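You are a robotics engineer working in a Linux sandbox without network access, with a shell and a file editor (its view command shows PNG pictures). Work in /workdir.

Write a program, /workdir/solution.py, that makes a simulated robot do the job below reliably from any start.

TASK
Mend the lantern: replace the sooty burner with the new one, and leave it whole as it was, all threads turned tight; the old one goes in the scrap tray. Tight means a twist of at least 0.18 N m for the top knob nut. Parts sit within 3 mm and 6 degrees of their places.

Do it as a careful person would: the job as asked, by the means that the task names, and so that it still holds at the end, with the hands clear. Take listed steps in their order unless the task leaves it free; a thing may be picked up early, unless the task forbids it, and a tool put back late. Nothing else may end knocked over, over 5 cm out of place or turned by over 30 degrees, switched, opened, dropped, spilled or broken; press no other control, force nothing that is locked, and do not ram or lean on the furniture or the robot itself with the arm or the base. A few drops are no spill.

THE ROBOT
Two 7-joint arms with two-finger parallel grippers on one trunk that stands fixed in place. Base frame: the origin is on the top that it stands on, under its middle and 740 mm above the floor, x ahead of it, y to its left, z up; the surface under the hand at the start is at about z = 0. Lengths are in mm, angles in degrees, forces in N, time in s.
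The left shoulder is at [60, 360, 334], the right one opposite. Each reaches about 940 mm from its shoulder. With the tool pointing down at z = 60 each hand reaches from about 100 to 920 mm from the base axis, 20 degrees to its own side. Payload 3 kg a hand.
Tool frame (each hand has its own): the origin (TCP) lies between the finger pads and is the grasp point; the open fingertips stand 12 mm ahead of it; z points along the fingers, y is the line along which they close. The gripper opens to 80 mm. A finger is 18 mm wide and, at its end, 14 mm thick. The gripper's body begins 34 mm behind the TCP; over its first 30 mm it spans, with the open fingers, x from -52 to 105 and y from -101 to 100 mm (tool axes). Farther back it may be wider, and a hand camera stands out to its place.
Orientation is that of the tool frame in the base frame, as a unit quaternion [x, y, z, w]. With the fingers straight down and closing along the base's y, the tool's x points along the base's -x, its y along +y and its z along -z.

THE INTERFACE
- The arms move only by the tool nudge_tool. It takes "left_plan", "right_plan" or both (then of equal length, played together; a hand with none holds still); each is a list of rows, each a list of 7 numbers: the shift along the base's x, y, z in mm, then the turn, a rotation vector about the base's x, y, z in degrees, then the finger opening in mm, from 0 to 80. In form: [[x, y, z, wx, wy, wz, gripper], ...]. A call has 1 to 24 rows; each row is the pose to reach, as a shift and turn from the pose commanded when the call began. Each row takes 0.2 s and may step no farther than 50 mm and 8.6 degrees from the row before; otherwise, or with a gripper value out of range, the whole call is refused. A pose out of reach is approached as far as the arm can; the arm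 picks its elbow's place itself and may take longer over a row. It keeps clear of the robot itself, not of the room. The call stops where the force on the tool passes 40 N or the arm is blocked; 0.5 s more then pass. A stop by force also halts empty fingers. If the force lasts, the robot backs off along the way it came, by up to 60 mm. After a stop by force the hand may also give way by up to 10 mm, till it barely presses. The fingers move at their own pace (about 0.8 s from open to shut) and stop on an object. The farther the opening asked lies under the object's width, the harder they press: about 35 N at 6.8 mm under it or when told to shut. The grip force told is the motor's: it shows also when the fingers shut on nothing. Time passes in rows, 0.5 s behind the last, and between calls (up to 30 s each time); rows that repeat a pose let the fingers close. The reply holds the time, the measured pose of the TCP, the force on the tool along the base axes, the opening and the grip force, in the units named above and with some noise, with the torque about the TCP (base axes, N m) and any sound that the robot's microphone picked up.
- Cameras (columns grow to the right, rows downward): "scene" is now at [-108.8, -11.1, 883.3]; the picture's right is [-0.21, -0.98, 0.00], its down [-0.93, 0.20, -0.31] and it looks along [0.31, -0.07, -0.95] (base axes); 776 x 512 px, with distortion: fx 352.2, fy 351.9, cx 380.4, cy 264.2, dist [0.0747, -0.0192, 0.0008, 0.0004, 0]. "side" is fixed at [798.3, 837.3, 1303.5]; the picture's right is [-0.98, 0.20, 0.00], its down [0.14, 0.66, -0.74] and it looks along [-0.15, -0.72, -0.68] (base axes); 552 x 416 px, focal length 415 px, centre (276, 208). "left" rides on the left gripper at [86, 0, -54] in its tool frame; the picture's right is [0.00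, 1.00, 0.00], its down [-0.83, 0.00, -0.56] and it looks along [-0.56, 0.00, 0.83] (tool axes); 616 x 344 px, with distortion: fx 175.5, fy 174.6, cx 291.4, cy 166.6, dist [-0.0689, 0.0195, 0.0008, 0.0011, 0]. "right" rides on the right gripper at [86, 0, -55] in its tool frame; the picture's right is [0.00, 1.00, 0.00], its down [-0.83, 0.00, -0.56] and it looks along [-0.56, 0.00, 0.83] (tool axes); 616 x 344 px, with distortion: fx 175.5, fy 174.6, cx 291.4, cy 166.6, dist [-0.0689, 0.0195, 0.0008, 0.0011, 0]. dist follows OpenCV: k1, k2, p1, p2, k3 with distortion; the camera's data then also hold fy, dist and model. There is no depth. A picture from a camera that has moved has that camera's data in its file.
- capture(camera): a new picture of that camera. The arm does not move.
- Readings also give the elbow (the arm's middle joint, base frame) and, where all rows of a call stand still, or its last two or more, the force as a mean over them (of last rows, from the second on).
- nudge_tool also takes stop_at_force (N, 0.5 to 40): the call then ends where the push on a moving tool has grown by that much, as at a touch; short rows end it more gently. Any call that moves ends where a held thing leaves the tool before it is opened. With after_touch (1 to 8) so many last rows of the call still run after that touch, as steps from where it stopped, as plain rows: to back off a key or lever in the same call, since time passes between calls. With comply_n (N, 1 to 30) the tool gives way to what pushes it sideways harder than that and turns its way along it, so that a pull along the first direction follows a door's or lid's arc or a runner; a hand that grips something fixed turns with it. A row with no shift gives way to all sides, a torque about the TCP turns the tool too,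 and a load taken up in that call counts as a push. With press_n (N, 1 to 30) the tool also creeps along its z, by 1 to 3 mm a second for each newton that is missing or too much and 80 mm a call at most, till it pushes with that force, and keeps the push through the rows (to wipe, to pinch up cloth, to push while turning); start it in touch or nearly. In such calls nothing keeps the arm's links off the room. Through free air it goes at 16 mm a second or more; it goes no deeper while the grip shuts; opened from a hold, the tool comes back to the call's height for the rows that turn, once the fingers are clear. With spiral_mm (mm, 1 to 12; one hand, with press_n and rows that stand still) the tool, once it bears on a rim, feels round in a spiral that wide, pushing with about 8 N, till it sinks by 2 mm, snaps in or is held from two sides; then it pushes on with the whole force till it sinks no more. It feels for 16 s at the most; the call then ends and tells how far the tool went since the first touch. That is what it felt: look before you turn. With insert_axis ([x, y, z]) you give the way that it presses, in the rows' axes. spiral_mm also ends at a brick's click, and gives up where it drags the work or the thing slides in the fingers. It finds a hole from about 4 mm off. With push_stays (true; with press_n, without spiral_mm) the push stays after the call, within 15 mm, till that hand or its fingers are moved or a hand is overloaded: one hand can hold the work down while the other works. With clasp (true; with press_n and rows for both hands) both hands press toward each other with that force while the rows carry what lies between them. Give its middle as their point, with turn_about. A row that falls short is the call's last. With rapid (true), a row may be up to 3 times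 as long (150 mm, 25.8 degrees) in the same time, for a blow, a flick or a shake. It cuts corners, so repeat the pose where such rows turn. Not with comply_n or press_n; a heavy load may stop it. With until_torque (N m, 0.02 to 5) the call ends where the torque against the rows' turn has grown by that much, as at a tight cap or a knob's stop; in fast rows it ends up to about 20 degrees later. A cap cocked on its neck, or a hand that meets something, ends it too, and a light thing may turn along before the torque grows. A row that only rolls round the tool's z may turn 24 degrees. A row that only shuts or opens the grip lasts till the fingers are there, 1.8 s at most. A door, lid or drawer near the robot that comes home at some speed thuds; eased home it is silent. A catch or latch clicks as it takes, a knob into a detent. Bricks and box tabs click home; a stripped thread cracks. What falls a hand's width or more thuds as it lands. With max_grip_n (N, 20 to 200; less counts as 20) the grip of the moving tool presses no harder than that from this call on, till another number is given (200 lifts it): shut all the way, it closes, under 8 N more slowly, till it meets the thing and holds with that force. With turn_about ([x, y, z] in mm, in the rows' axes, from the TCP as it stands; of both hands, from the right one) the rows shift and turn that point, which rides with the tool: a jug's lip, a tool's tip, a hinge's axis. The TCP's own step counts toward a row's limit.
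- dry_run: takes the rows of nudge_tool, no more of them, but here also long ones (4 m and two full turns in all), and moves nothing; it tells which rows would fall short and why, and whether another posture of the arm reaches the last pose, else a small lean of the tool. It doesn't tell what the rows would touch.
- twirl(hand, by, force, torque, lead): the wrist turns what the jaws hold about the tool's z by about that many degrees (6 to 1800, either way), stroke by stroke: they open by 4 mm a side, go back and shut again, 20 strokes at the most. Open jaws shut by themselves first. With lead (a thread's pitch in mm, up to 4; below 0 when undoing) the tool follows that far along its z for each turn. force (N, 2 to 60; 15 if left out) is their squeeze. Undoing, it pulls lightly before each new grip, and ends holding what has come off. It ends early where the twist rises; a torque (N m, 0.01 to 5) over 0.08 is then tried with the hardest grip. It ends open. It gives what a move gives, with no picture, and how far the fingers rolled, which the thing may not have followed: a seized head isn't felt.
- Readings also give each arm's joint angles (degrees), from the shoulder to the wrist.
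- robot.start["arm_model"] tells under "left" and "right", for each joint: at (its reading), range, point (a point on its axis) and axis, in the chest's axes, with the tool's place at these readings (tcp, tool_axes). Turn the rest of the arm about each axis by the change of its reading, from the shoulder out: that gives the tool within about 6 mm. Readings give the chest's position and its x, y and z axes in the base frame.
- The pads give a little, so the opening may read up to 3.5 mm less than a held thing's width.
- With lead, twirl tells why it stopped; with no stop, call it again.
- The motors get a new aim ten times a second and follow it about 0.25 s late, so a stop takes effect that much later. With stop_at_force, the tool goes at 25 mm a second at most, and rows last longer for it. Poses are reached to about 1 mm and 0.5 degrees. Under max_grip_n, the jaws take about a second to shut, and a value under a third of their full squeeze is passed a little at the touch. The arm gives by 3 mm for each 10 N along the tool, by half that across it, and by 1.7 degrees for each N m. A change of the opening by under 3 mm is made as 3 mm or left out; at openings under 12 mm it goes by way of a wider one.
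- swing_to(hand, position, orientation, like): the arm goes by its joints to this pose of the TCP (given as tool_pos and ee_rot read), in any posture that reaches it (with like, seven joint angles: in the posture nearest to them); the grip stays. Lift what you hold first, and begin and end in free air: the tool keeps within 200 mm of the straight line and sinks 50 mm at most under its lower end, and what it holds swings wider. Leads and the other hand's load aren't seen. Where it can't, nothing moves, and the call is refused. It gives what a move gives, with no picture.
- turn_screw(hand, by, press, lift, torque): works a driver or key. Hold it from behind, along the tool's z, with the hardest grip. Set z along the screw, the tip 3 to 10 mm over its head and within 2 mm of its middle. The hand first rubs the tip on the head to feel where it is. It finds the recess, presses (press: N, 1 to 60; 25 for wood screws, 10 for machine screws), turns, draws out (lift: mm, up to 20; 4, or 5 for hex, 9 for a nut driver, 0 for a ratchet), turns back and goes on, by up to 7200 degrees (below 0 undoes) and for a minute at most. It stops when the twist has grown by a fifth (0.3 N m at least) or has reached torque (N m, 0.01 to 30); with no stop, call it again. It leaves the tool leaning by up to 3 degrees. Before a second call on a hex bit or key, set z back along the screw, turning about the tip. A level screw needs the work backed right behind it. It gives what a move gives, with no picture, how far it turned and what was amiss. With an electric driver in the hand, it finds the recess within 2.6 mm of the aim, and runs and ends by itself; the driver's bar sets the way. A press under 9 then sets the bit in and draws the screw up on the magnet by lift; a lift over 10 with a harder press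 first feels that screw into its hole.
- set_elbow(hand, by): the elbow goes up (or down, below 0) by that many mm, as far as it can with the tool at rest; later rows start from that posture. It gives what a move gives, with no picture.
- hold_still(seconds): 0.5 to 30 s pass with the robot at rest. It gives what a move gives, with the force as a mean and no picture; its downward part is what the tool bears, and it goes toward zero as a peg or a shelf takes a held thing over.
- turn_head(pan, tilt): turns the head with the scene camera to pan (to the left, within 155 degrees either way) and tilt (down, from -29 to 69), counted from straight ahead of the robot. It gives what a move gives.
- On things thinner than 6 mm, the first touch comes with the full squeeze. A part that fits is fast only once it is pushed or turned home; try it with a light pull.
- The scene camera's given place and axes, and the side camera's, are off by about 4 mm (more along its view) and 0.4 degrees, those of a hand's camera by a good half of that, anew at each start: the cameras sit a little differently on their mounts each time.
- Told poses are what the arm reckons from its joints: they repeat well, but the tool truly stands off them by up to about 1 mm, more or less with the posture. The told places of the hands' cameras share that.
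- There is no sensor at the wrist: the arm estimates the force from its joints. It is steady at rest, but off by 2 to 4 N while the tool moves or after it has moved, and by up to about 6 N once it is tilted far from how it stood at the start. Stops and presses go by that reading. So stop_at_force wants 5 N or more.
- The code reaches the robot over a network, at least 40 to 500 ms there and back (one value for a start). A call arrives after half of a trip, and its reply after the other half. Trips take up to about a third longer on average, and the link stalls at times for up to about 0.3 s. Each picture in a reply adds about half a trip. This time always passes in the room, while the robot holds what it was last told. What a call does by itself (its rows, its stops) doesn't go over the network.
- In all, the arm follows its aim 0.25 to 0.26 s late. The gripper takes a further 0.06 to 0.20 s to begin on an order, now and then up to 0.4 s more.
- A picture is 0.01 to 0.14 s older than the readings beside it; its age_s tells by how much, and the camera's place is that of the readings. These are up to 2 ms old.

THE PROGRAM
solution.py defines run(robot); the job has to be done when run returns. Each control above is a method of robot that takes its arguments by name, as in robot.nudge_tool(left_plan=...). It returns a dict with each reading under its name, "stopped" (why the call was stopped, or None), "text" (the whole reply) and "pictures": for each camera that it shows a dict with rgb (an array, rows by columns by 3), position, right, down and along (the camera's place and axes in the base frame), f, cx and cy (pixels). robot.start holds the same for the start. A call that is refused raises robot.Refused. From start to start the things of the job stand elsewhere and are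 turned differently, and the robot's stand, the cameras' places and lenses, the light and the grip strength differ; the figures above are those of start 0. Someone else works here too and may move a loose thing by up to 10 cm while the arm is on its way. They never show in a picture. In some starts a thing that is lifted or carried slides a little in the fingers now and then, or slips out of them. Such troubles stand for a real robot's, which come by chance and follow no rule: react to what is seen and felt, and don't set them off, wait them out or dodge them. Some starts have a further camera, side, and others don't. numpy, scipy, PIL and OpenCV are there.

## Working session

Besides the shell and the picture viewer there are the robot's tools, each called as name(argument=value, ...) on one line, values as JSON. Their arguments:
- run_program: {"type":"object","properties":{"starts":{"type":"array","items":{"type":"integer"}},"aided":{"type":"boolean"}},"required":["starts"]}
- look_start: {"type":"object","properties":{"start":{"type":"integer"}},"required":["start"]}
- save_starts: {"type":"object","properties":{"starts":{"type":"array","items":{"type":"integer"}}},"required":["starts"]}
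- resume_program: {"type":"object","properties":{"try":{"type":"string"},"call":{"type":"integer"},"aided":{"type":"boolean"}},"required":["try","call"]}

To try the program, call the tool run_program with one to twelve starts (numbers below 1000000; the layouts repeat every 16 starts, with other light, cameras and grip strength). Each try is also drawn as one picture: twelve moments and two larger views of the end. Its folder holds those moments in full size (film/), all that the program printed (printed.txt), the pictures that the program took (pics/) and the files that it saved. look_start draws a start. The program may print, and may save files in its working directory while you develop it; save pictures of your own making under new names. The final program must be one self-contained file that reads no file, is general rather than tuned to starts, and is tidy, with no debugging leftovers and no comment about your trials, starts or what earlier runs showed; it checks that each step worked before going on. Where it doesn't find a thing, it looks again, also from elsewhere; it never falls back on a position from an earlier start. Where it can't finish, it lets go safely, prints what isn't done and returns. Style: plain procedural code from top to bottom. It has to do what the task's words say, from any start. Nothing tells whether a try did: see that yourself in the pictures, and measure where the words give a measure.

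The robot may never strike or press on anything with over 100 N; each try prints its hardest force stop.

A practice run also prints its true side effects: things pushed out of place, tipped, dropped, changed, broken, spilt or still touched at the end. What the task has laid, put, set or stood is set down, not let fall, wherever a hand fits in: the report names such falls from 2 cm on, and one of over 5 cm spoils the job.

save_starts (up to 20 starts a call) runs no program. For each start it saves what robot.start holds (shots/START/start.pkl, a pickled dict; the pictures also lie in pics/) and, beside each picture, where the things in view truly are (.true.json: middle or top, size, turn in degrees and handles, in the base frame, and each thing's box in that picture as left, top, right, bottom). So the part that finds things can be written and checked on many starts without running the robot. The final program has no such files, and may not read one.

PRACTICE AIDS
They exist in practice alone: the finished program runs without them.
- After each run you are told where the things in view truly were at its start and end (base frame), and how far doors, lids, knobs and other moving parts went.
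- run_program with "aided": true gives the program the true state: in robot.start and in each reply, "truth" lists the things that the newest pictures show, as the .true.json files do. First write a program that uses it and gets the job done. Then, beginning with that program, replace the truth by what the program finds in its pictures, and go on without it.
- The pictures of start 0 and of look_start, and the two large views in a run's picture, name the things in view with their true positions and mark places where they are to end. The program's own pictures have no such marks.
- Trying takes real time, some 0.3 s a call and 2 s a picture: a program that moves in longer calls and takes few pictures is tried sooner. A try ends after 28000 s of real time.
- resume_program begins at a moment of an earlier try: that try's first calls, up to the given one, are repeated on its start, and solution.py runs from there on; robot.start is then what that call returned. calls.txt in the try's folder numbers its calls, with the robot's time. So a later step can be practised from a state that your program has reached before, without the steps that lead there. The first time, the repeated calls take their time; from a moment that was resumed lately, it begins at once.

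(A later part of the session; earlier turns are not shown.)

View /workdir/sheets/045_710.png

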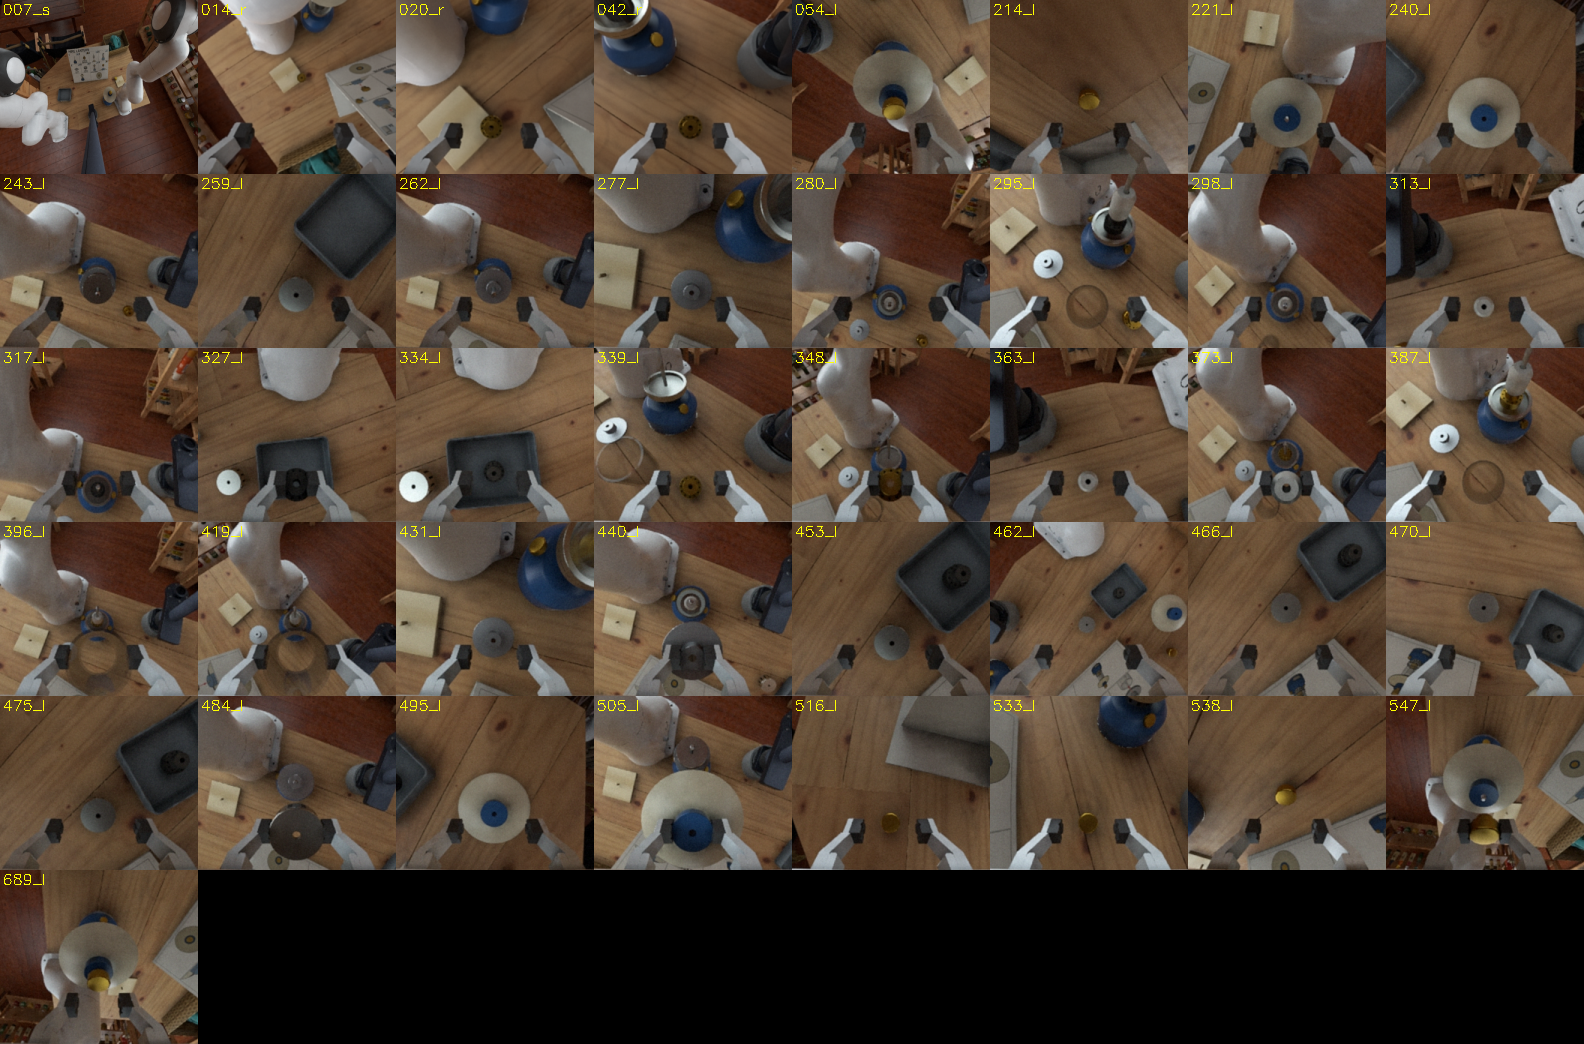

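```bash
cd /workdir; python3 - <<'P'
import cv2,numpy as np
for a,b in (('700','708'),('703','709'),('706','707')):
    im=np.vstack([cv2.imread('sheets/045_%s.png'%s) for s in (a,b)])
    cv2.imwrite('sheets/045_%s_%s.png'%(a,b),cv2.resize(im,None,fx=.85,fy=.85,interpolation=cv2.INTER_AREA))
P
sed -n 450,463p runs/045_start710/calls.txt | cut -c1-150
```

```text
450 868.3 s dry_run
451 872.6 s nudge_tool
452 872.8 s capture
453 874.5 s nudge_tool
454 875.4 s nudge_tool
455 878.0 s nudge_tool
456 879.5 s nudge_tool
457 881.6 s nudge_tool
458 882.6 s nudge_tool
459 883.9 s nudge_tool
460 887.7 s dry_run
461 893.2 s nudge_tool
462 897.3 s nudge_tool
463 897.4 s capture
```

View /workdir/sheets/045_700_708.png

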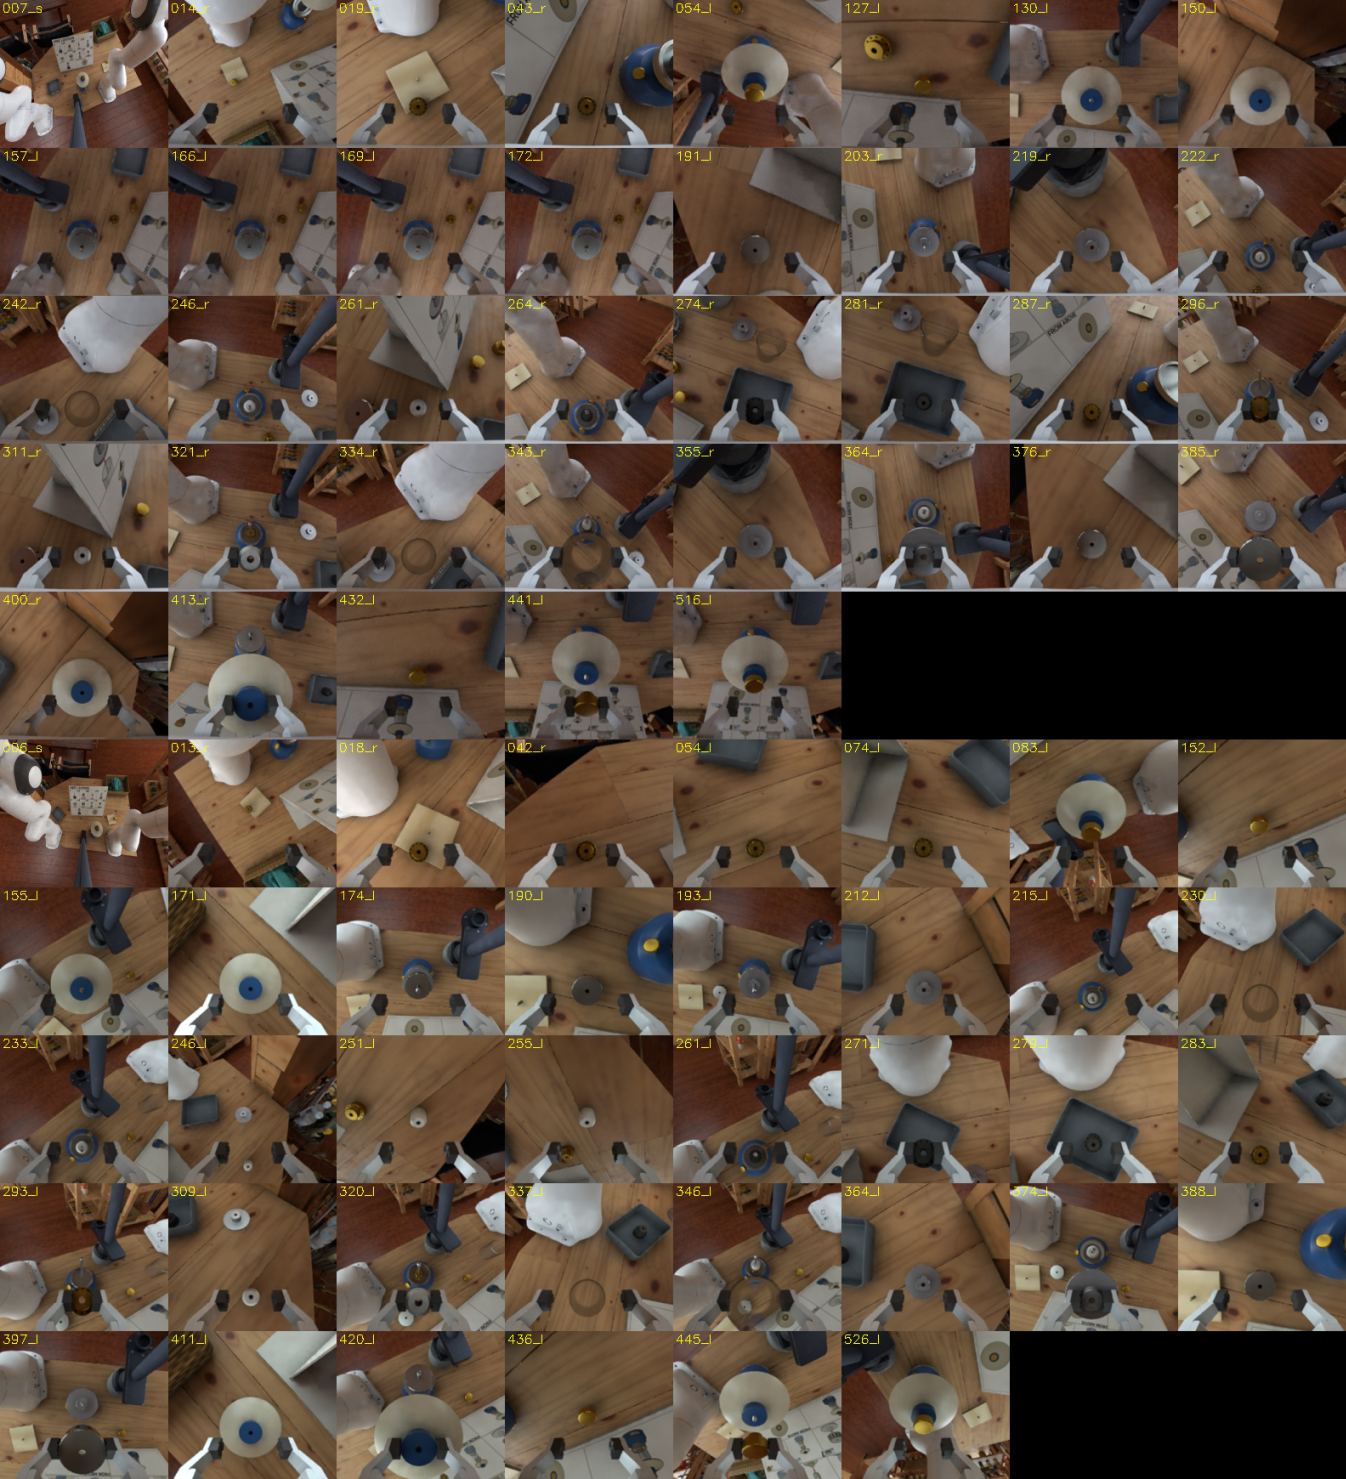

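View /workdir/sheets/045_703_709.png

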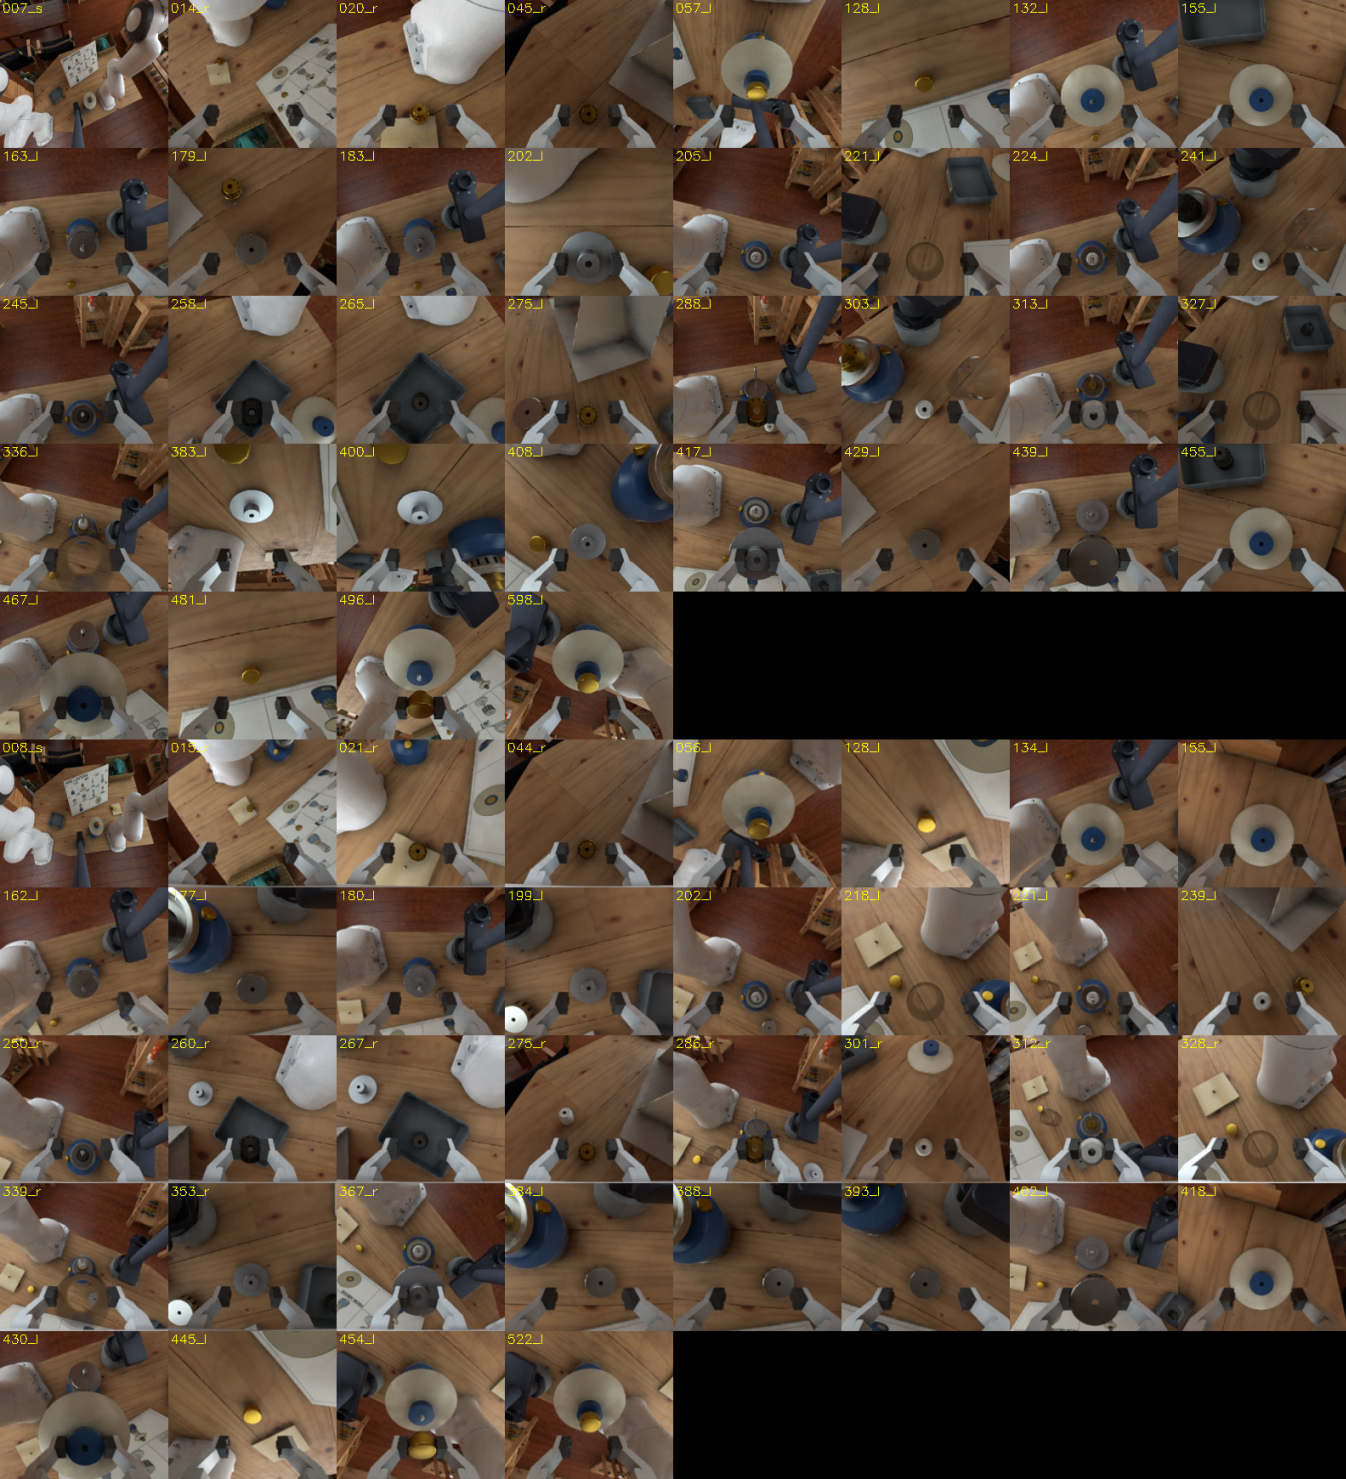

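View /workdir/sheets/045_706_707.png

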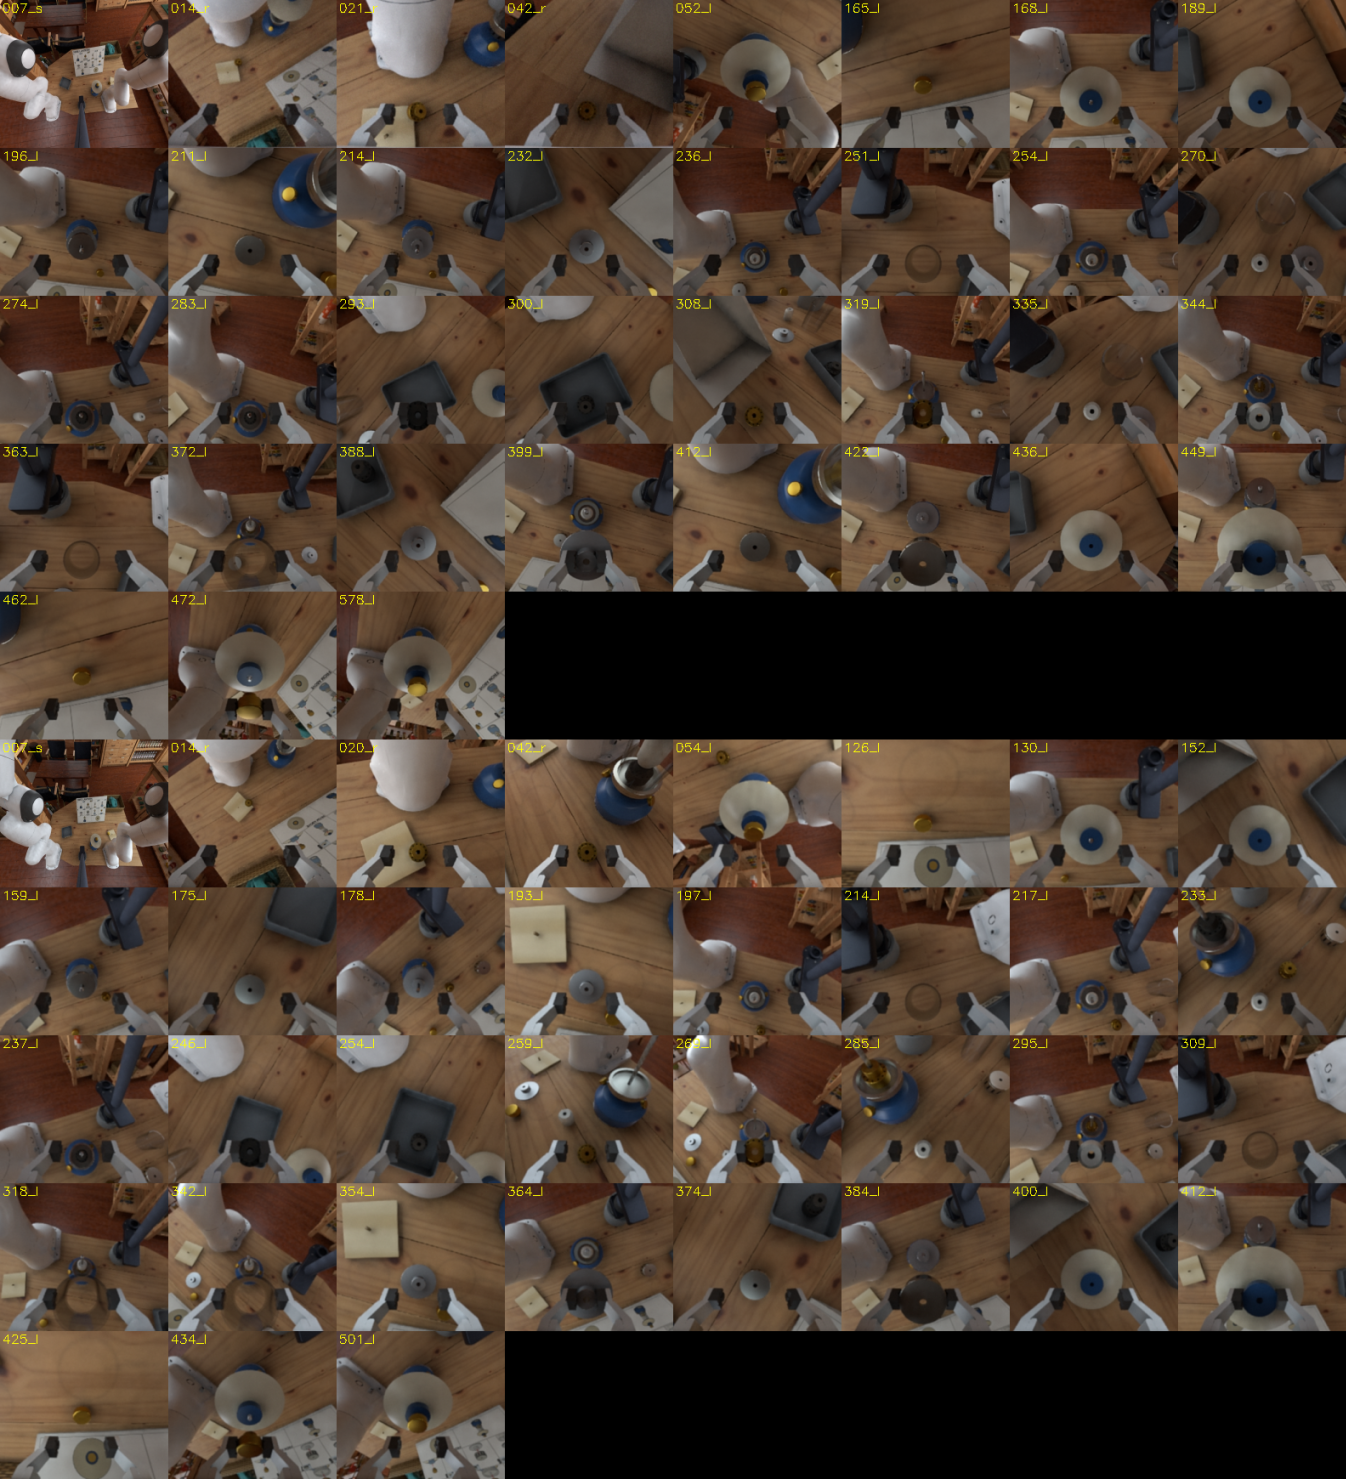

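```bash
cd /workdir; cat src/p3_move.py; cat dev/z3.py
```

```text
# ---------------------------------------------------------------- moving


def note(world, reply):
    world['reply'] = reply
    for hand in SIDE:
        world['joints'][hand] = np.array(reply[hand + '_joint angles'], float)
    return reply


def tool(world, hand):
    """The measured place and axes of a tool."""
    reply = world['reply']
    return np.array(reply[hand + '_tool_pos'], float), Rotation.from_quat(reply[hand + '_ee_rot']).as_matrix()


def aim_here(world, hand):
    """Take the measured pose as the commanded one, as the robot does after a stop."""
    place, axes = world['aim'][hand] = tool(world, hand)
    heading, tilt = np.degrees(np.arctan2([axes[0, 1], axes[2, 0]], [-axes[1, 1], -axes[2, 2]]))
    world['pose'][hand] = np.array([*place, heading, tilt])


def aim_at(world, pose):
    """Note the pose that the working hand has been told."""
    world['pose'][world['hand']], world['aim'][world['hand']] = pose, (pose[:3], tool_axes(pose))


def nudge(world, rows, **options):
    plan = {world['hand'] + '_plan': np.array(rows, float).tolist()}
    return note(world, world['robot'].nudge_tool(**plan, **options))


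def rows_to(world, poses):
    """The rows that take the working hand through the poses."""
    place, axes = world['aim'][world['hand']]
    turns = Rotation.from_matrix(tool_axes(poses) @ axes.T).as_rotvec(degrees=True)
    for i in range(1, len(turns)):
        if np.linalg.norm(turns[i] - turns[i - 1]) > 180:
            turns[i] *= 1 - 360 / np.linalg.norm(turns[i])
    return np.column_stack([poses[:, :3] - place, turns, np.full(len(poses), world['gap'][world['hand']])])


def check_held(world):
    """Raise Dropped if the part that the hand should hold has left it."""
    name, hand, reply = world['held'], world['hand'], world['reply']
    if name and (reply[hand + '_finger_gap'] < world['gap'][hand] + 3 or 'left the tool' in reply['text']):
        world['held'] = None
        raise Dropped(name)


def is_level(world):
    """Whether the working hand is in a pose from which it can glide; a swing may leave it rolled or far up."""
    return np.abs(tool_axes(here(world)) - world['aim'][world['hand']][1]).max() < 0.06 and here(world)[2] < 700


def glide(world, path, mm=45, **options):
    """Move the working hand through the poses; gives False if it was stopped or held back.

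    Among the things on the table, and wherever there is little room, the hand goes down slowly and stops at a touch.
    """
    if not is_level(world):
        return False
    hand = world['hand']
    path = np.vstack([world['pose'][hand], path])
    path[1:, 3] += path[0, 3] + wrapped(path[1, 3] - path[0, 3]) - path[1, 3]
    legs = [between(a, b, mm) for a, b in zip(path, path[1:]) if not np.allclose(a, b, atol=0.05)]
    poses = np.vstack([np.vstack([leg, leg[-1:]]) for leg in legs])[:-1] if legs else path[-1:]
    low = min(path[:, 2].max() - 5, TRAVEL_HEIGHT - 5 if world['tight'] else LOW_HEIGHT)
    slow = np.logical_or.accumulate((poses[:, 2] < low) & (np.diff(poses[:, 2], prepend=path[0, 2]) < 0))
    while len(poses):
        later = (np.abs(poses[:24, 3:] - world['pose'][hand][3:]).sum(1) > 95) | (slow[:24] != slow[0])
        count = later.argmax() if later.any() else len(later)
        touch = {'stop_at_force': 12} if slow[0] else {}
        reply = nudge(world, rows_to(world, poses[:count]), **{**touch, **options})
        last, poses, slow = poses[count - 1], poses[count:], slow[count:]
        aim_at(world, last)
        stopped = reply['stopped'] or 'out of reach' in reply['text']
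        if stopped or np.linalg.norm(tool(world, hand)[0] - last[:3]) > 6:
            aim_here(world, hand)
            check_held(world)
            return False
    check_held(world)
    return True


def here(world, **changes):
    """The commanded pose of the working hand with some of x, y, z, heading and tilt changed."""
    pose = world['pose'][world['hand']].copy()
    for i, key in enumerate(('x', 'y', 'z', 'heading', 'tilt')):
        pose[i] = changes.get(key, pose[i])
    return pose


def set_gap(world, gap, **options):
    """Open or shut the fingers and give the opening that they reach."""
    world['gap'][world['hand']] = gap
    nudge(world, [[0, 0, 0, 0, 0, 0, gap]], **options)
    return world['reply'][world['hand'] + '_finger_gap']


def swing(world, hand, way):
    """Swing through the postures in stretches that are nearly straight; gives False if the robot refuses."""
    for goal in way:
        start = world['joints'][hand]
        for count in (1, 2, 3, 4):
            tcp = link_frames(hand, np.linspace(start, goal, 2 * count + 1))[1][:, 8]
            sag = np.minimum(tcp[:-1:2, 2], tcp[2::2, 2]) - tcp[1::2, 2]
            if np.linalg.norm(tcp[1::2] - (tcp[:-1:2] + tcp[2::2]) / 2, axis=1).max() < 130 and sag.max() < 25:
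                break
        for q in np.linspace(start, goal, count + 1)[1:]:
            axes, origins = link_frames(hand, q[None])
            try:
                reply = note(world, world['robot'].swing_to(
                    hand=hand, position=origins[0, 8].tolist(), like=q.tolist(),
                    orientation=Rotation.from_matrix(axes[0, 8]).as_quat().tolist()))
            except world['robot'].Refused:
                world['refused'][hand] += [q, (q + world['joints'][hand]) / 2]
                return False
            aim_here(world, hand)
            check_held(world)
            if reply['stopped'] or np.abs(world['joints'][hand] - q).max() > 25:
                return False
    return True


def open_gap(part):
    return min(80, part['width'] + 24)


def load_of(world):
    """The finger opening to allow for, and the radius and hang of the held part."""
    part = PARTS.get(world['held'])
    if part:
        return open_gap(part), (part['radius'], part['grip'])
    return world['gap'][world['hand']], None


def rise(world):
    """Bring the working hand up to where it may swing."""
    x, y, z, heading, tilt = here(world)
    if z < SWING_HEIGHT - 20:
        dx, dy, turn = (axis.ravel() for axis in np.meshgrid([0, 70, -70], [0, 70, -70], [0, 20, -20]))
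        chains = visits(x + dx, y + dy, [(0, SWING_HEIGHT, tilt)], heading + turn)
        ways = straight_ways(world, world['hand'], chains, np.hypot(dx, dy) / 40, *load_of(world))
        glide(world, ways[0][2] if ways and ways[0][1] > 0 else [here(world, z=max(z, TRAVEL_HEIGHT))])


def rest(world, hand):
    """Put an arm in its resting posture, well above the work.  A swing may leave the elbow somewhat off."""
    world['hand'] = hand
    for allowance in (12, 20, 25, 30, 45):
        if np.abs(world['joints'][hand] - REST[hand]).max() < allowance:
            return
        rise(world)
        swing(world, hand, joint_way(world, hand, REST[hand][None], 0, *load_of(world)))
    raise Trouble('the %s arm found no way to its resting place' % hand)


def use(world, hand):
    if hand != world['hand']:
        rest(world, world['hand'])
        world['hand'] = hand


def reachable(world, path):
    """Ask the robot whether the arm would get through the path."""
    path = np.vstack([here(world), path])
    poses = np.vstack([between(a, b, 1000, 80) for a, b in zip(path, path[1:])])
    reply = world['robot'].dry_run(**{world['hand'] + '_plan': rows_to(world, poses[:24]).tolist()})
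    return 'fall short' not in reply['text']


def alike(chains, pose):
    """Which of the chains begin near the pose."""
    change = chains[:, 0] - pose
    return (np.abs(change[:, :3]).max(1) < 18) & (np.abs(wrapped(change[:, 3:])).max(1) < 18)


def visit(world, chains, costs=0):
    """Take the working hand to the first pose of the best of the chains; gives that chain.

    Once the hand has been held back, it feels its way down.
    """
    hand, (gap, load), needed, wary = world['hand'], load_of(world), AMPLE, any(world['doubt'].values())
    chains, costs = promising(world, hand, chains, costs, gap)
    for attempt in range(6 if len(chains) else 0):
        ways = straight_ways(world, hand, chains, costs, gap, load) if is_level(world) else []
        score, room = ways[0][:2] if ways else (-99, -99)
        if room < needed or score < AMPLE - 5 - costs.min():
            rooms, numbers = high_postures(world, hand, chains, costs, gap, load)[1:]
            better = len(rooms) and attempt < 2 and min(rooms[0], 2 * AMPLE) - costs[numbers[0]] > score + 5
        else:
            better = False
        way = None if better else next((way for way in ways[:4] if reachable(world, way[2])), None)
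        if way:
            world['tight'], path = wary or way[1] < 0, way[2]
            if glide(world, path[:3]):
                path[:, 3] += here(world)[3] - path[2, 3]
                return path[2:]
            glide(world, [here(world, z=max(here(world)[2], TRAVEL_HEIGHT))], 20)
            costs, wary = costs + 20 * alike(chains, path[2]), True
            continue
        if ways and not better and attempt:
            world['refused'][hand].append(world['joints'][hand])
            costs = costs + 10 * alike(chains, ways[0][2][2])
        rise(world)
        high, rooms, numbers = high_postures(world, hand, chains, costs, gap, load)
        if len(high):
            swing(world, hand, joint_way(world, hand, high, costs[numbers] - rooms, gap, load))
        needed = 0
    raise Blocked('the %s arm found no clear way' % hand)


def room_for(world, hand, chains, costs, gap):
    """How much room a hand has for the best few of the chains, with the other arm at rest."""
    chains, costs = promising(world, hand, chains, costs, gap)
    rooms = high_postures(dict(world, joints=REST), hand, chains, costs, gap, None)[1] if len(chains) else []
    return np.sort(np.append(rooms, [SCANT - 20] * 3))[-3:].mean()


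def best_hand(world, gap, *errands):
    """The hand with the most room for all the errands (chains and costs), and that room.

    The hand at work is kept if it has enough.
    """
    rooms = {}
    for hand in (world['hand'], OTHER[world['hand']]):
        room = min(room_for(world, hand, *errand, gap) for errand in errands)
        rooms[hand] = room - 3 * (hand != world['hand']) - world['doubt'][hand]
        if rooms[hand] >= AMPLE:
            break
    hand = max(rooms, key=rooms.get)
    return hand, rooms[hand]
from w import *
def hand_room(world,poses,gap):
    axes, finger = tool_axes(poses), FINGER + [0, gap / 2, 0, 0]
    balls = np.vstack([BALLS[BALL_LINK == 8], finger, finger * [1, -1, 1, 1], [[0, 0, -132, 55], [0, 0, -200, 55]]])
    centres = poses[:, None, :3] + balls[:, :3] @ axes.transpose(0, 2, 1)
    R={}
    for k,b in world['blocks'].items(): R[k]=(block_distances(centres,b).min(2)-balls[:,3]-5)
    body = np.vstack([MAST + [0, 0, 0, 13], COLUMNS]); R['body']=(distances(centres, body[:, :3]) - body[:, 3]).min(2)-balls[:,3]-5
    return R
ims=[]
for run,name,at in (('044_start615','nut',(279,2)),('044_start646','mantle',(82,25)),('044_start630','nut',(57,27)),('044_start646','globe',(218,-269))):
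    S=load(run); s=S[-1]; w=world_of(s); w['blocks'].pop(name,None); w['blocks'].pop('stand',None); part=PARTS[name]; print(run,name)
    for tilt in (-25,-12,0,12,25,35,45,55):
        row=[]
        for back,grip,gap in ((2,min(29,part['grip']),open_gap(part)),(10*np.sign(tilt),min(29,part['height'])+2,2*part['radius']+10)):
            R=hand_room(w,visits(*at,[(back,grip,tilt)])[:,0],gap); M=np.array([r.min(1) for r in R.values()]); i=M.min(0).argmax(); k=list(R)[M[:,i].argmin()]
            row.append('%5.0f h%4d %-8s b%2d'%(M[:,i].min(),HEADINGS[i],k,R[k][i].argmin()))
        print('  tilt %3d'%tilt,*row)
    s=[x for x in S if x['camera'] in SIDE and TRUE[name] in x['T']][-1] if name!='mantle' else [x for x in S if x['label']=='inspect mantle'][-1]
    v=view_of(world_of(s),s['camera'],s['picture']); ims.append(crop(cv2.resize(s['picture']['rgb'][:,:,::-1],None,fx=2,fy=2),v,[*at,10],190,label=run[-3:]+name))
sheet(ims,4,'tight.png'); print(BALLS[BALL_LINK==8].round())
```

```bash
cd /workdir; cat src/p8_find.py
```

```text
# ---------------------------------------------------------------- finding things

# The scores from which a fit counts: for a loose part at once or for want of a better one, for any other thing,
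# for a part on the rod, and for the lantern near its place, with parts on it or bare.
SURE, SUSPECTED, SEEN, ON_ROD, GLIMPSED, BARE = 0.5, 0.32, 0.42, 0.26, 0.19, 0.14
NEAR = 18
PIXEL_CENTRE = 0.9, 0.55  # the told picture coordinates of the first pixel's middle
# Where things are looked for first, how far around, and in which turns.
HAUNTS = {'leaflet': ((390, -40), 300, range(-130, -49, 4)), 'lantern': ((150, -30), 400, [0]),
          'tray': ((220, 250), 400, range(0, 180, 15)), 'stand': ((230, -400), 300, range(0, 90, 15)),
          'burner': ((230, -400), 300, [0])}

# The leans at which a fallen part may rest.  The globe and the mantle are alike at both ends.
LEANS = {'nut': (55, 90, 180), 'shade': (180,), 'chimney': (90, 180), 'shield': (148, 180), 'globe': (90,),
         'mantle': (90,), 'burner': (90, 119, 180), 'sooty burner': (90, 119, 180)}


def note_mounts(world):
    """Note how the hand cameras are told to sit on their tools."""
    for hand in SIDE:
        picture, (tcp, axes) = world['robot'].start['pictures'][hand], tool(world, hand)
        camera = np.column_stack([picture[key] for key in ('right', 'down', 'along')])
        world['mount'][hand] = (picture['position'] - tcp) @ axes, axes.T @ camera


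def blank_arms(world, view):
    for hand in SIDE:
        centres, radii, link = arm_balls(hand, world['joints'][hand][None])
        seen = link < (5 if hand == view['camera'] else 9)
        blank_balls(view, centres[0, seen], radii[seen])


def view_of(world, camera, picture):
    """Prepare a picture for fitting.  The fingers show where a hand camera truly sits."""
    rgb = np.asarray(picture['rgb'])
    view = dict(picture, camera=camera, colour=rgb.astype(np.float32) / np.float32(rgb.mean()), tones=tones(rgb),
                place=np.array(picture['position'], float), free=np.ones(rgb.shape[:2], np.float32),
                axes=np.column_stack([picture[key] for key in ('right', 'down', 'along')]))
    view.update(edge_maps(view['colour']), cx=picture['cx'] - PIXEL_CENTRE[0], cy=picture['cy'] - PIXEL_CENTRE[1])
    if camera not in SIDE:
        view['place'] += world['scene shift'] * (camera == 'scene')
        blank_arms(world, view)
        return view
    (offset, turn), gap = world['mount'][camera], world['reply'][camera + '_finger_gap']
    view['tool'] = view['axes'] @ turn.T
    view['tcp'] = view['place'] - view['tool'] @ offset
    holding = world['held'] and camera == world['hand']
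    if not holding:
        world['mount errors'][camera].append(mount_error(view, gap))
    view['place'] += view['tool'] @ np.median(world['mount errors'][camera], 0)
    blank_gripper(view, gap)
    if holding:
        see_held(world, view)
    return view


def look(world, camera):
    return view_of(world, camera, world['robot'].capture(camera=camera)['pictures'][camera])


def see_held(world, view):
    """Measure where the foot of the held part is, counted from the TCP, and blank the part out.

    The part is most likely where it was gripped, or straight under that place.
    """
    name, part, across = world['held'], PARTS[world['held']], view['tool'][:, 1]
    ahead = np.cross(across, [0, 0, -1])
    foot = view['tcp'] + part['back'] * ahead - [0, 0, part['grip']]
    shifts = grid(np.arange(-5, 5.1, 0.5), np.arange(-1.5, 1.6, 0.5), np.arange(-13, 3.1, 0.5))
    places, shape = foot + shifts @ [ahead, across, [0, 0, 1]], model(view, [(name, 0)], np.array([*foot, 0, 0]))
    odds = 1 / (1 + shifts ** 2 @ [0.02, 0.04, 0] + np.minimum(0.02 * shifts[:, 2] ** 2, 0.1))
    best = places[(match(view, shape, places, 'sharp') * odds).argmax()]
    seen = match(view, shape, best[None], 'plain')[0] > 0.2
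    world['offset'] = best - view['tcp'] if seen else None
    blank_out(view, outline([(name, 0)], np.array([*(best if seen else foot), 0, 0])))


def without_others(world, view, name):
    """The view without the robot and the other things, among which there are some that look like parts."""
    view = dict(view, free=view['free'].copy())
    if name in PARTS:
        blank_arms(world, view)
        blank_balls(view, MAST[MAST[:, 3] < 60, :3], MAST[MAST[:, 3] < 60, 3] + 6)
        for other in set(world['blocks']) & {'lantern', 'leaflet', *PARTS} - {name, 'globe'}:
            if not fallen(world, other):
                pose = np.array([*world['where'][other], *world['stance'][other]])
                blank_out(view, outline(pieces_of(world, other), pose))
    return view


def resting_height(name, lean):
    """The height of the middle of a part's foot, where the part rests on the table at this lean."""
    return -outline([(name, 0)], np.array([0, 0, 0, 0, lean]), 0)[:, 2].min()


def stances_of(world, name, wide, loose):
    """The heights, turns and leans in which a thing may rest."""
    if name not in PARTS:
        return [(0, turn, 0) for turn in (HAUNTS[name][2] if wide else world['stance'][name][:1])]
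    found = [(0, 0, 0), (TRAY_FLOOR, 0, 0)]
    if 'stand' in world['where']:
        found += [(STAND_TOP, 0, 0)] + [(STAND_TOP - 2, world['stance']['stand'][0] + 90 * k, 25) for k in range(4)]
    for lean in LEANS[name] if loose else ():
        found += [(resting_height(name, lean), turn, lean) for turn in range(0, 360, 19 if lean < 180 else 360)]
    return found


def may_rest(world, view, name, places, stance):
    """Whether a thing can rest at the places in this stance."""
    good = np.ones(len(places), bool)
    if name not in PARTS:
        return good
    z, _, lean = stance
    places = places + pose_axes([0, 0, *stance])[:, 2] * PARTS[name]['height'] / 2
    if masked(view, lean):
        good &= sample(view['mask'], project(view, places[:, None] + ring(9, 0, 6))).mean(1) > 0.4
    for place in world['refuted'].get(name, [])[1:]:
        good &= np.linalg.norm(places[:, :2] - place, axis=1) > NEAR
    radius, floor = PARTS[name]['radius'], places * [1, 1, 0] - [0, 0, 99]
    apart = {key: block_distances(floor, blocks).min(1) for key, blocks in world['blocks'].items() if key != name}
    to_stand, to_tray = (apart.pop(key, np.full(len(places), 99.)) for key in ('stand', 'tray'))
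    del apart['room']
    good &= np.min([*apart.values(), block_distances(floor, FEET).min(1)], 0) > radius - 14
    good &= (np.abs(to_tray) > radius - 9) & (places[:, 0] > -20)
    if lean == 25:
        return good & (to_stand > -8) & (to_stand < radius + 8)
    if lean == 0:
        return good & {0: (to_stand > radius - 9) & (to_tray > 0), STAND_TOP: to_stand < 5, TRAY_FLOOR: to_tray < 0}[z]
    return good & (to_stand > 0)


def refined(view, pieces, pose):
    """A leaning part's pose with its turn and lean refined as well, and its score."""
    return settle(view, pieces, pose, [1, 1, 0, 8, 4 * (pose[4] < 45)])


def record_pose(world, name, pose, loose=False):
    """Note the pose of a thing.  A loose part has to be inspected afterward."""
    half = np.array([0, 0, PARTS[name]['height'] / 2 if name in PARTS else 0])
    record(world, name, *(pose[:3] + pose_axes(pose) @ half - half), *pose[3:])
    if loose:
        world['loose'].add(name)


def best_fit(world, view, name, centre, reach, loose=False):
    """The pose within reach of the centre at which a thing fits a view best, and its score.

    A loose part may lie any way up.
    """
    wide, pieces = reach > 2 * NEAR, pieces_of(world, name)
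    free = (0, 0, 0) if name not in PANELS else (0, 1.5 if name == 'leaflet' or not wide else 7, 0)
    view = with_mask(without_others(world, view, name) if wide else view, name)
    pose, score = spot(view, pieces, centre, reach, stances_of(world, name, wide, loose), free,
                       partial(may_rest, world, view, name))
    return refined(view, pieces, pose) if score > 0.2 and 0 < pose[4] < 180 else (pose, score)


def sight(world, view, name, centre, reach, loose=False):
    """Look for a thing in a view, within reach of the centre, and note where it is; gives whether it shows."""
    pose, score = best_fit(world, view, name, centre, reach, loose)
    least = SURE if loose else SEEN
    if name == 'lantern' and reach <= NEAR:
        least = GLIMPSED if world['stack'] else BARE
    if score < least:
        return False
    record_pose(world, name, pose, loose)
    return True


def look_from_above(world, hand, x, y):
    """Bring a hand high over a place and take a picture with it."""
    use(world, hand)
    dx, dy = grid([0, 50, -50, 100], [0, 50, -50]).T
    visit(world, *spot_visits(x + dx, y + dy, np.hypot(dx, dy) / 30, [(0, SWING_HEIGHT, 25)], HEADINGS[::6]))
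    return look(world, hand)


def search(world, name, centre, reach, loose=False):
    """Look for a thing from above with a hand and with the head: around the centre, then all over the table."""
    places, fits = [(max(centre[0], 200), centre[1])] * 2 + [(280, -130), (280, 170), (280, -400), (150, 0)], []
    for k, (x, y) in enumerate(places):
        hand = world['hand'] if world['held'] or k == 0 else 'left' if y > 0 else 'right'
        if k == 1 and not world['held']:
            rest(world, world['hand'])
        for camera in ('scene',) if k == 1 else (hand, 'scene'):
            try:
                view = look(world, camera) if camera == 'scene' else look_from_above(world, hand, x, y)
            except Blocked:
                continue
            fits.append(best_fit(world, view, name, *((centre, reach) if k < 2 else ((x, y), 350)), loose))
            pose, score = max(fits, key=lambda fit: fit[1])
            if score >= (SEEN if not loose else SUSPECTED if k else SURE):
                return record_pose(world, name, pose, loose)
    raise Trouble('the %s is nowhere to be seen' % name)


def still_there(world, name):
    """Look at a thing with the working hand and note where it is; gives False if it has moved."""
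    name = 'lantern' if name in world['stack'] else name
    before, view = world['where'][name], look(world, world['hand'])
    if sight(world, view, name, before, NEAR):
        world['refuted'][name] = []
        return np.linalg.norm(world['where'][name][:2] - before[:2]) < 10
    world['refuted'].setdefault(name, []).append(before[:2])
    if not sight(world, view, name, before, 140):
        search(world, name, before[:2], 200, name in PARTS)
    return False


def close_views(world, name):
    """Two pictures of a part on the table, from near by and from different sides; none if no hand can get there."""
    (x, y, _), top, views = world['where'][name], world['blocks'][name][0, 6], []
    steps = [(0, top + 60, 5), (-30, top + 75, 20), (40, top + 85, 25), (0, top + 125, 10), (0, TRAVEL_HEIGHT, 10)]
    chains = np.vstack([visits(x, y, [step], HEADINGS[::2]) for step in steps])
    costs = (chains[:, 0, 2] - top - 60) / 14 + world['dice'].uniform(0, 2, len(chains))
    use(world, best_hand(world, 60, (chains, costs))[0])
    world['gap'][world['hand']] = 60
    for _ in range(2):
        try:
            visit(world, chains, costs)
        except Blocked:
            if not views and min(world['doubt'].values()) == 0:
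                raise
            break
        views.append(with_mask(look(world, world['hand']), name, close=True))
        costs = costs + 20 * (np.abs(wrapped(chains[:, 0, 3] - here(world)[3])) < 60)
    return views


def shows_bore(views, pose):
    """Whether the middle of a part's foot looks darker than the face around it."""
    points = pose[:3] + np.array([ring(1, 0, 8), ring(6, 0, 8)])
    bore, face = np.mean([sample(view['tones'], project(view, points))[..., 2].mean(1) for view in views], 0)
    return face - bore > 0.25


def inspect(world, name):
    """Find out how a loose part rests, by the pose that fits two close views best."""
    views, pieces, options = close_views(world, name), [(name, 0)], [(0, None)]
    place, possible = world['where'][name][:2], stances_of(world, name, False, True)
    for view in views:
        for lean in {stance[2] for stance in possible}:
            pose = spot(view, pieces, place, 2 * NEAR, [stance for stance in possible if stance[2] == lean],
                        allowed=partial(may_rest, world, view, name))[0]
            if pose is not None:
                pose = refined(view, pieces, pose)[0] if 0 < lean < 180 else pose
                score = np.mean([settle(other, pieces, pose, [0.3, 0.3, 0, 0, 0])[1] for other in views])
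                if name == 'nut' and lean == 180:  # from above, its outline is the same either way up
                    score += 0.08 if shows_bore(views, pose) else -0.08
                options.append((score + 0.02 * (lean == 0), pose))
    score, pose = max(options, key=lambda option: option[0])
    if score < SUSPECTED:
        world['refuted'].setdefault(name, []).extend([place] * 2)
        search(world, name, place, 300, True)
        raise Missed(name)
    record_pose(world, name, pose)
    world['loose'].remove(name)


def note_table(world, views):
    """Note the places in front of the robot that the pictures show to be bare table."""
    places = grid(np.arange(40, 591, 20), np.arange(-400, left_end(world) - 90, 20), [0])
    places = places[(places - [0, left_end(world), 0]) @ [1, 0.63, 0] < 362]  # the far left corner is cut off
    points, bare = places[:, None] + np.vstack([ring(15, 0, 6), ring(38, 0, 14)]), 0
    for view in views:
        pixels = project(view, points)
        tone, low_high = sample(view['tones'], pixels), np.array(WOOD)
        wood = ((tone > low_high[:, 0]) & (tone < low_high[:, 1])).all(2)
        bare = bare | (wood & (sample(view['free'], pixels) > 0.99))
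    world['table'] = places[bare.mean(1) > 0.8, :2]


def survey(world):
    """Find the lantern, the tray, the leaflet, the stand and the new burner, and put the arms at rest."""
    note_mounts(world)
    views = {camera: view_of(world, camera, picture) for camera, picture in world['robot'].start['pictures'].items()}
    missing = [name for name in ('leaflet', 'lantern', 'tray')
               if not sight(world, views['scene'], name, *HAUNTS[name][:2])]
    note_room(world)
    if missing:
        world['blocks']['unknown'] = np.array([[350, 0, 0, 330, 420, 0, 270.]])
    for hand in ('right', 'left'):
        rest(world, hand)
    scene = look(world, 'scene')
    for name in missing:
        if not sight(world, scene, name, *HAUNTS[name][:2]):
            search(world, name, *HAUNTS[name][:2])
    world['blocks'].pop('unknown', None)
    note_room(world)
    close = look_from_above(world, 'right', 280, -400)
    rough = world['where']['leaflet']
    if not missing and sight(world, close, 'leaflet', rough, NEAR):
        world['scene shift'] = world['where']['leaflet'] - rough
        scene['place'] += world['scene shift']
        for name in ('lantern', 'tray'):
            record(world, name, *(world['where'][name] + world['scene shift']), *world['stance'][name])
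    sight(world, close, 'stand', *HAUNTS['stand'][:2])
    if not sight(world, close, 'burner', *HAUNTS['burner'][:2]):
        search(world, 'burner', *HAUNTS['burner'][:2])
    note_table(world, [scene, close])
```

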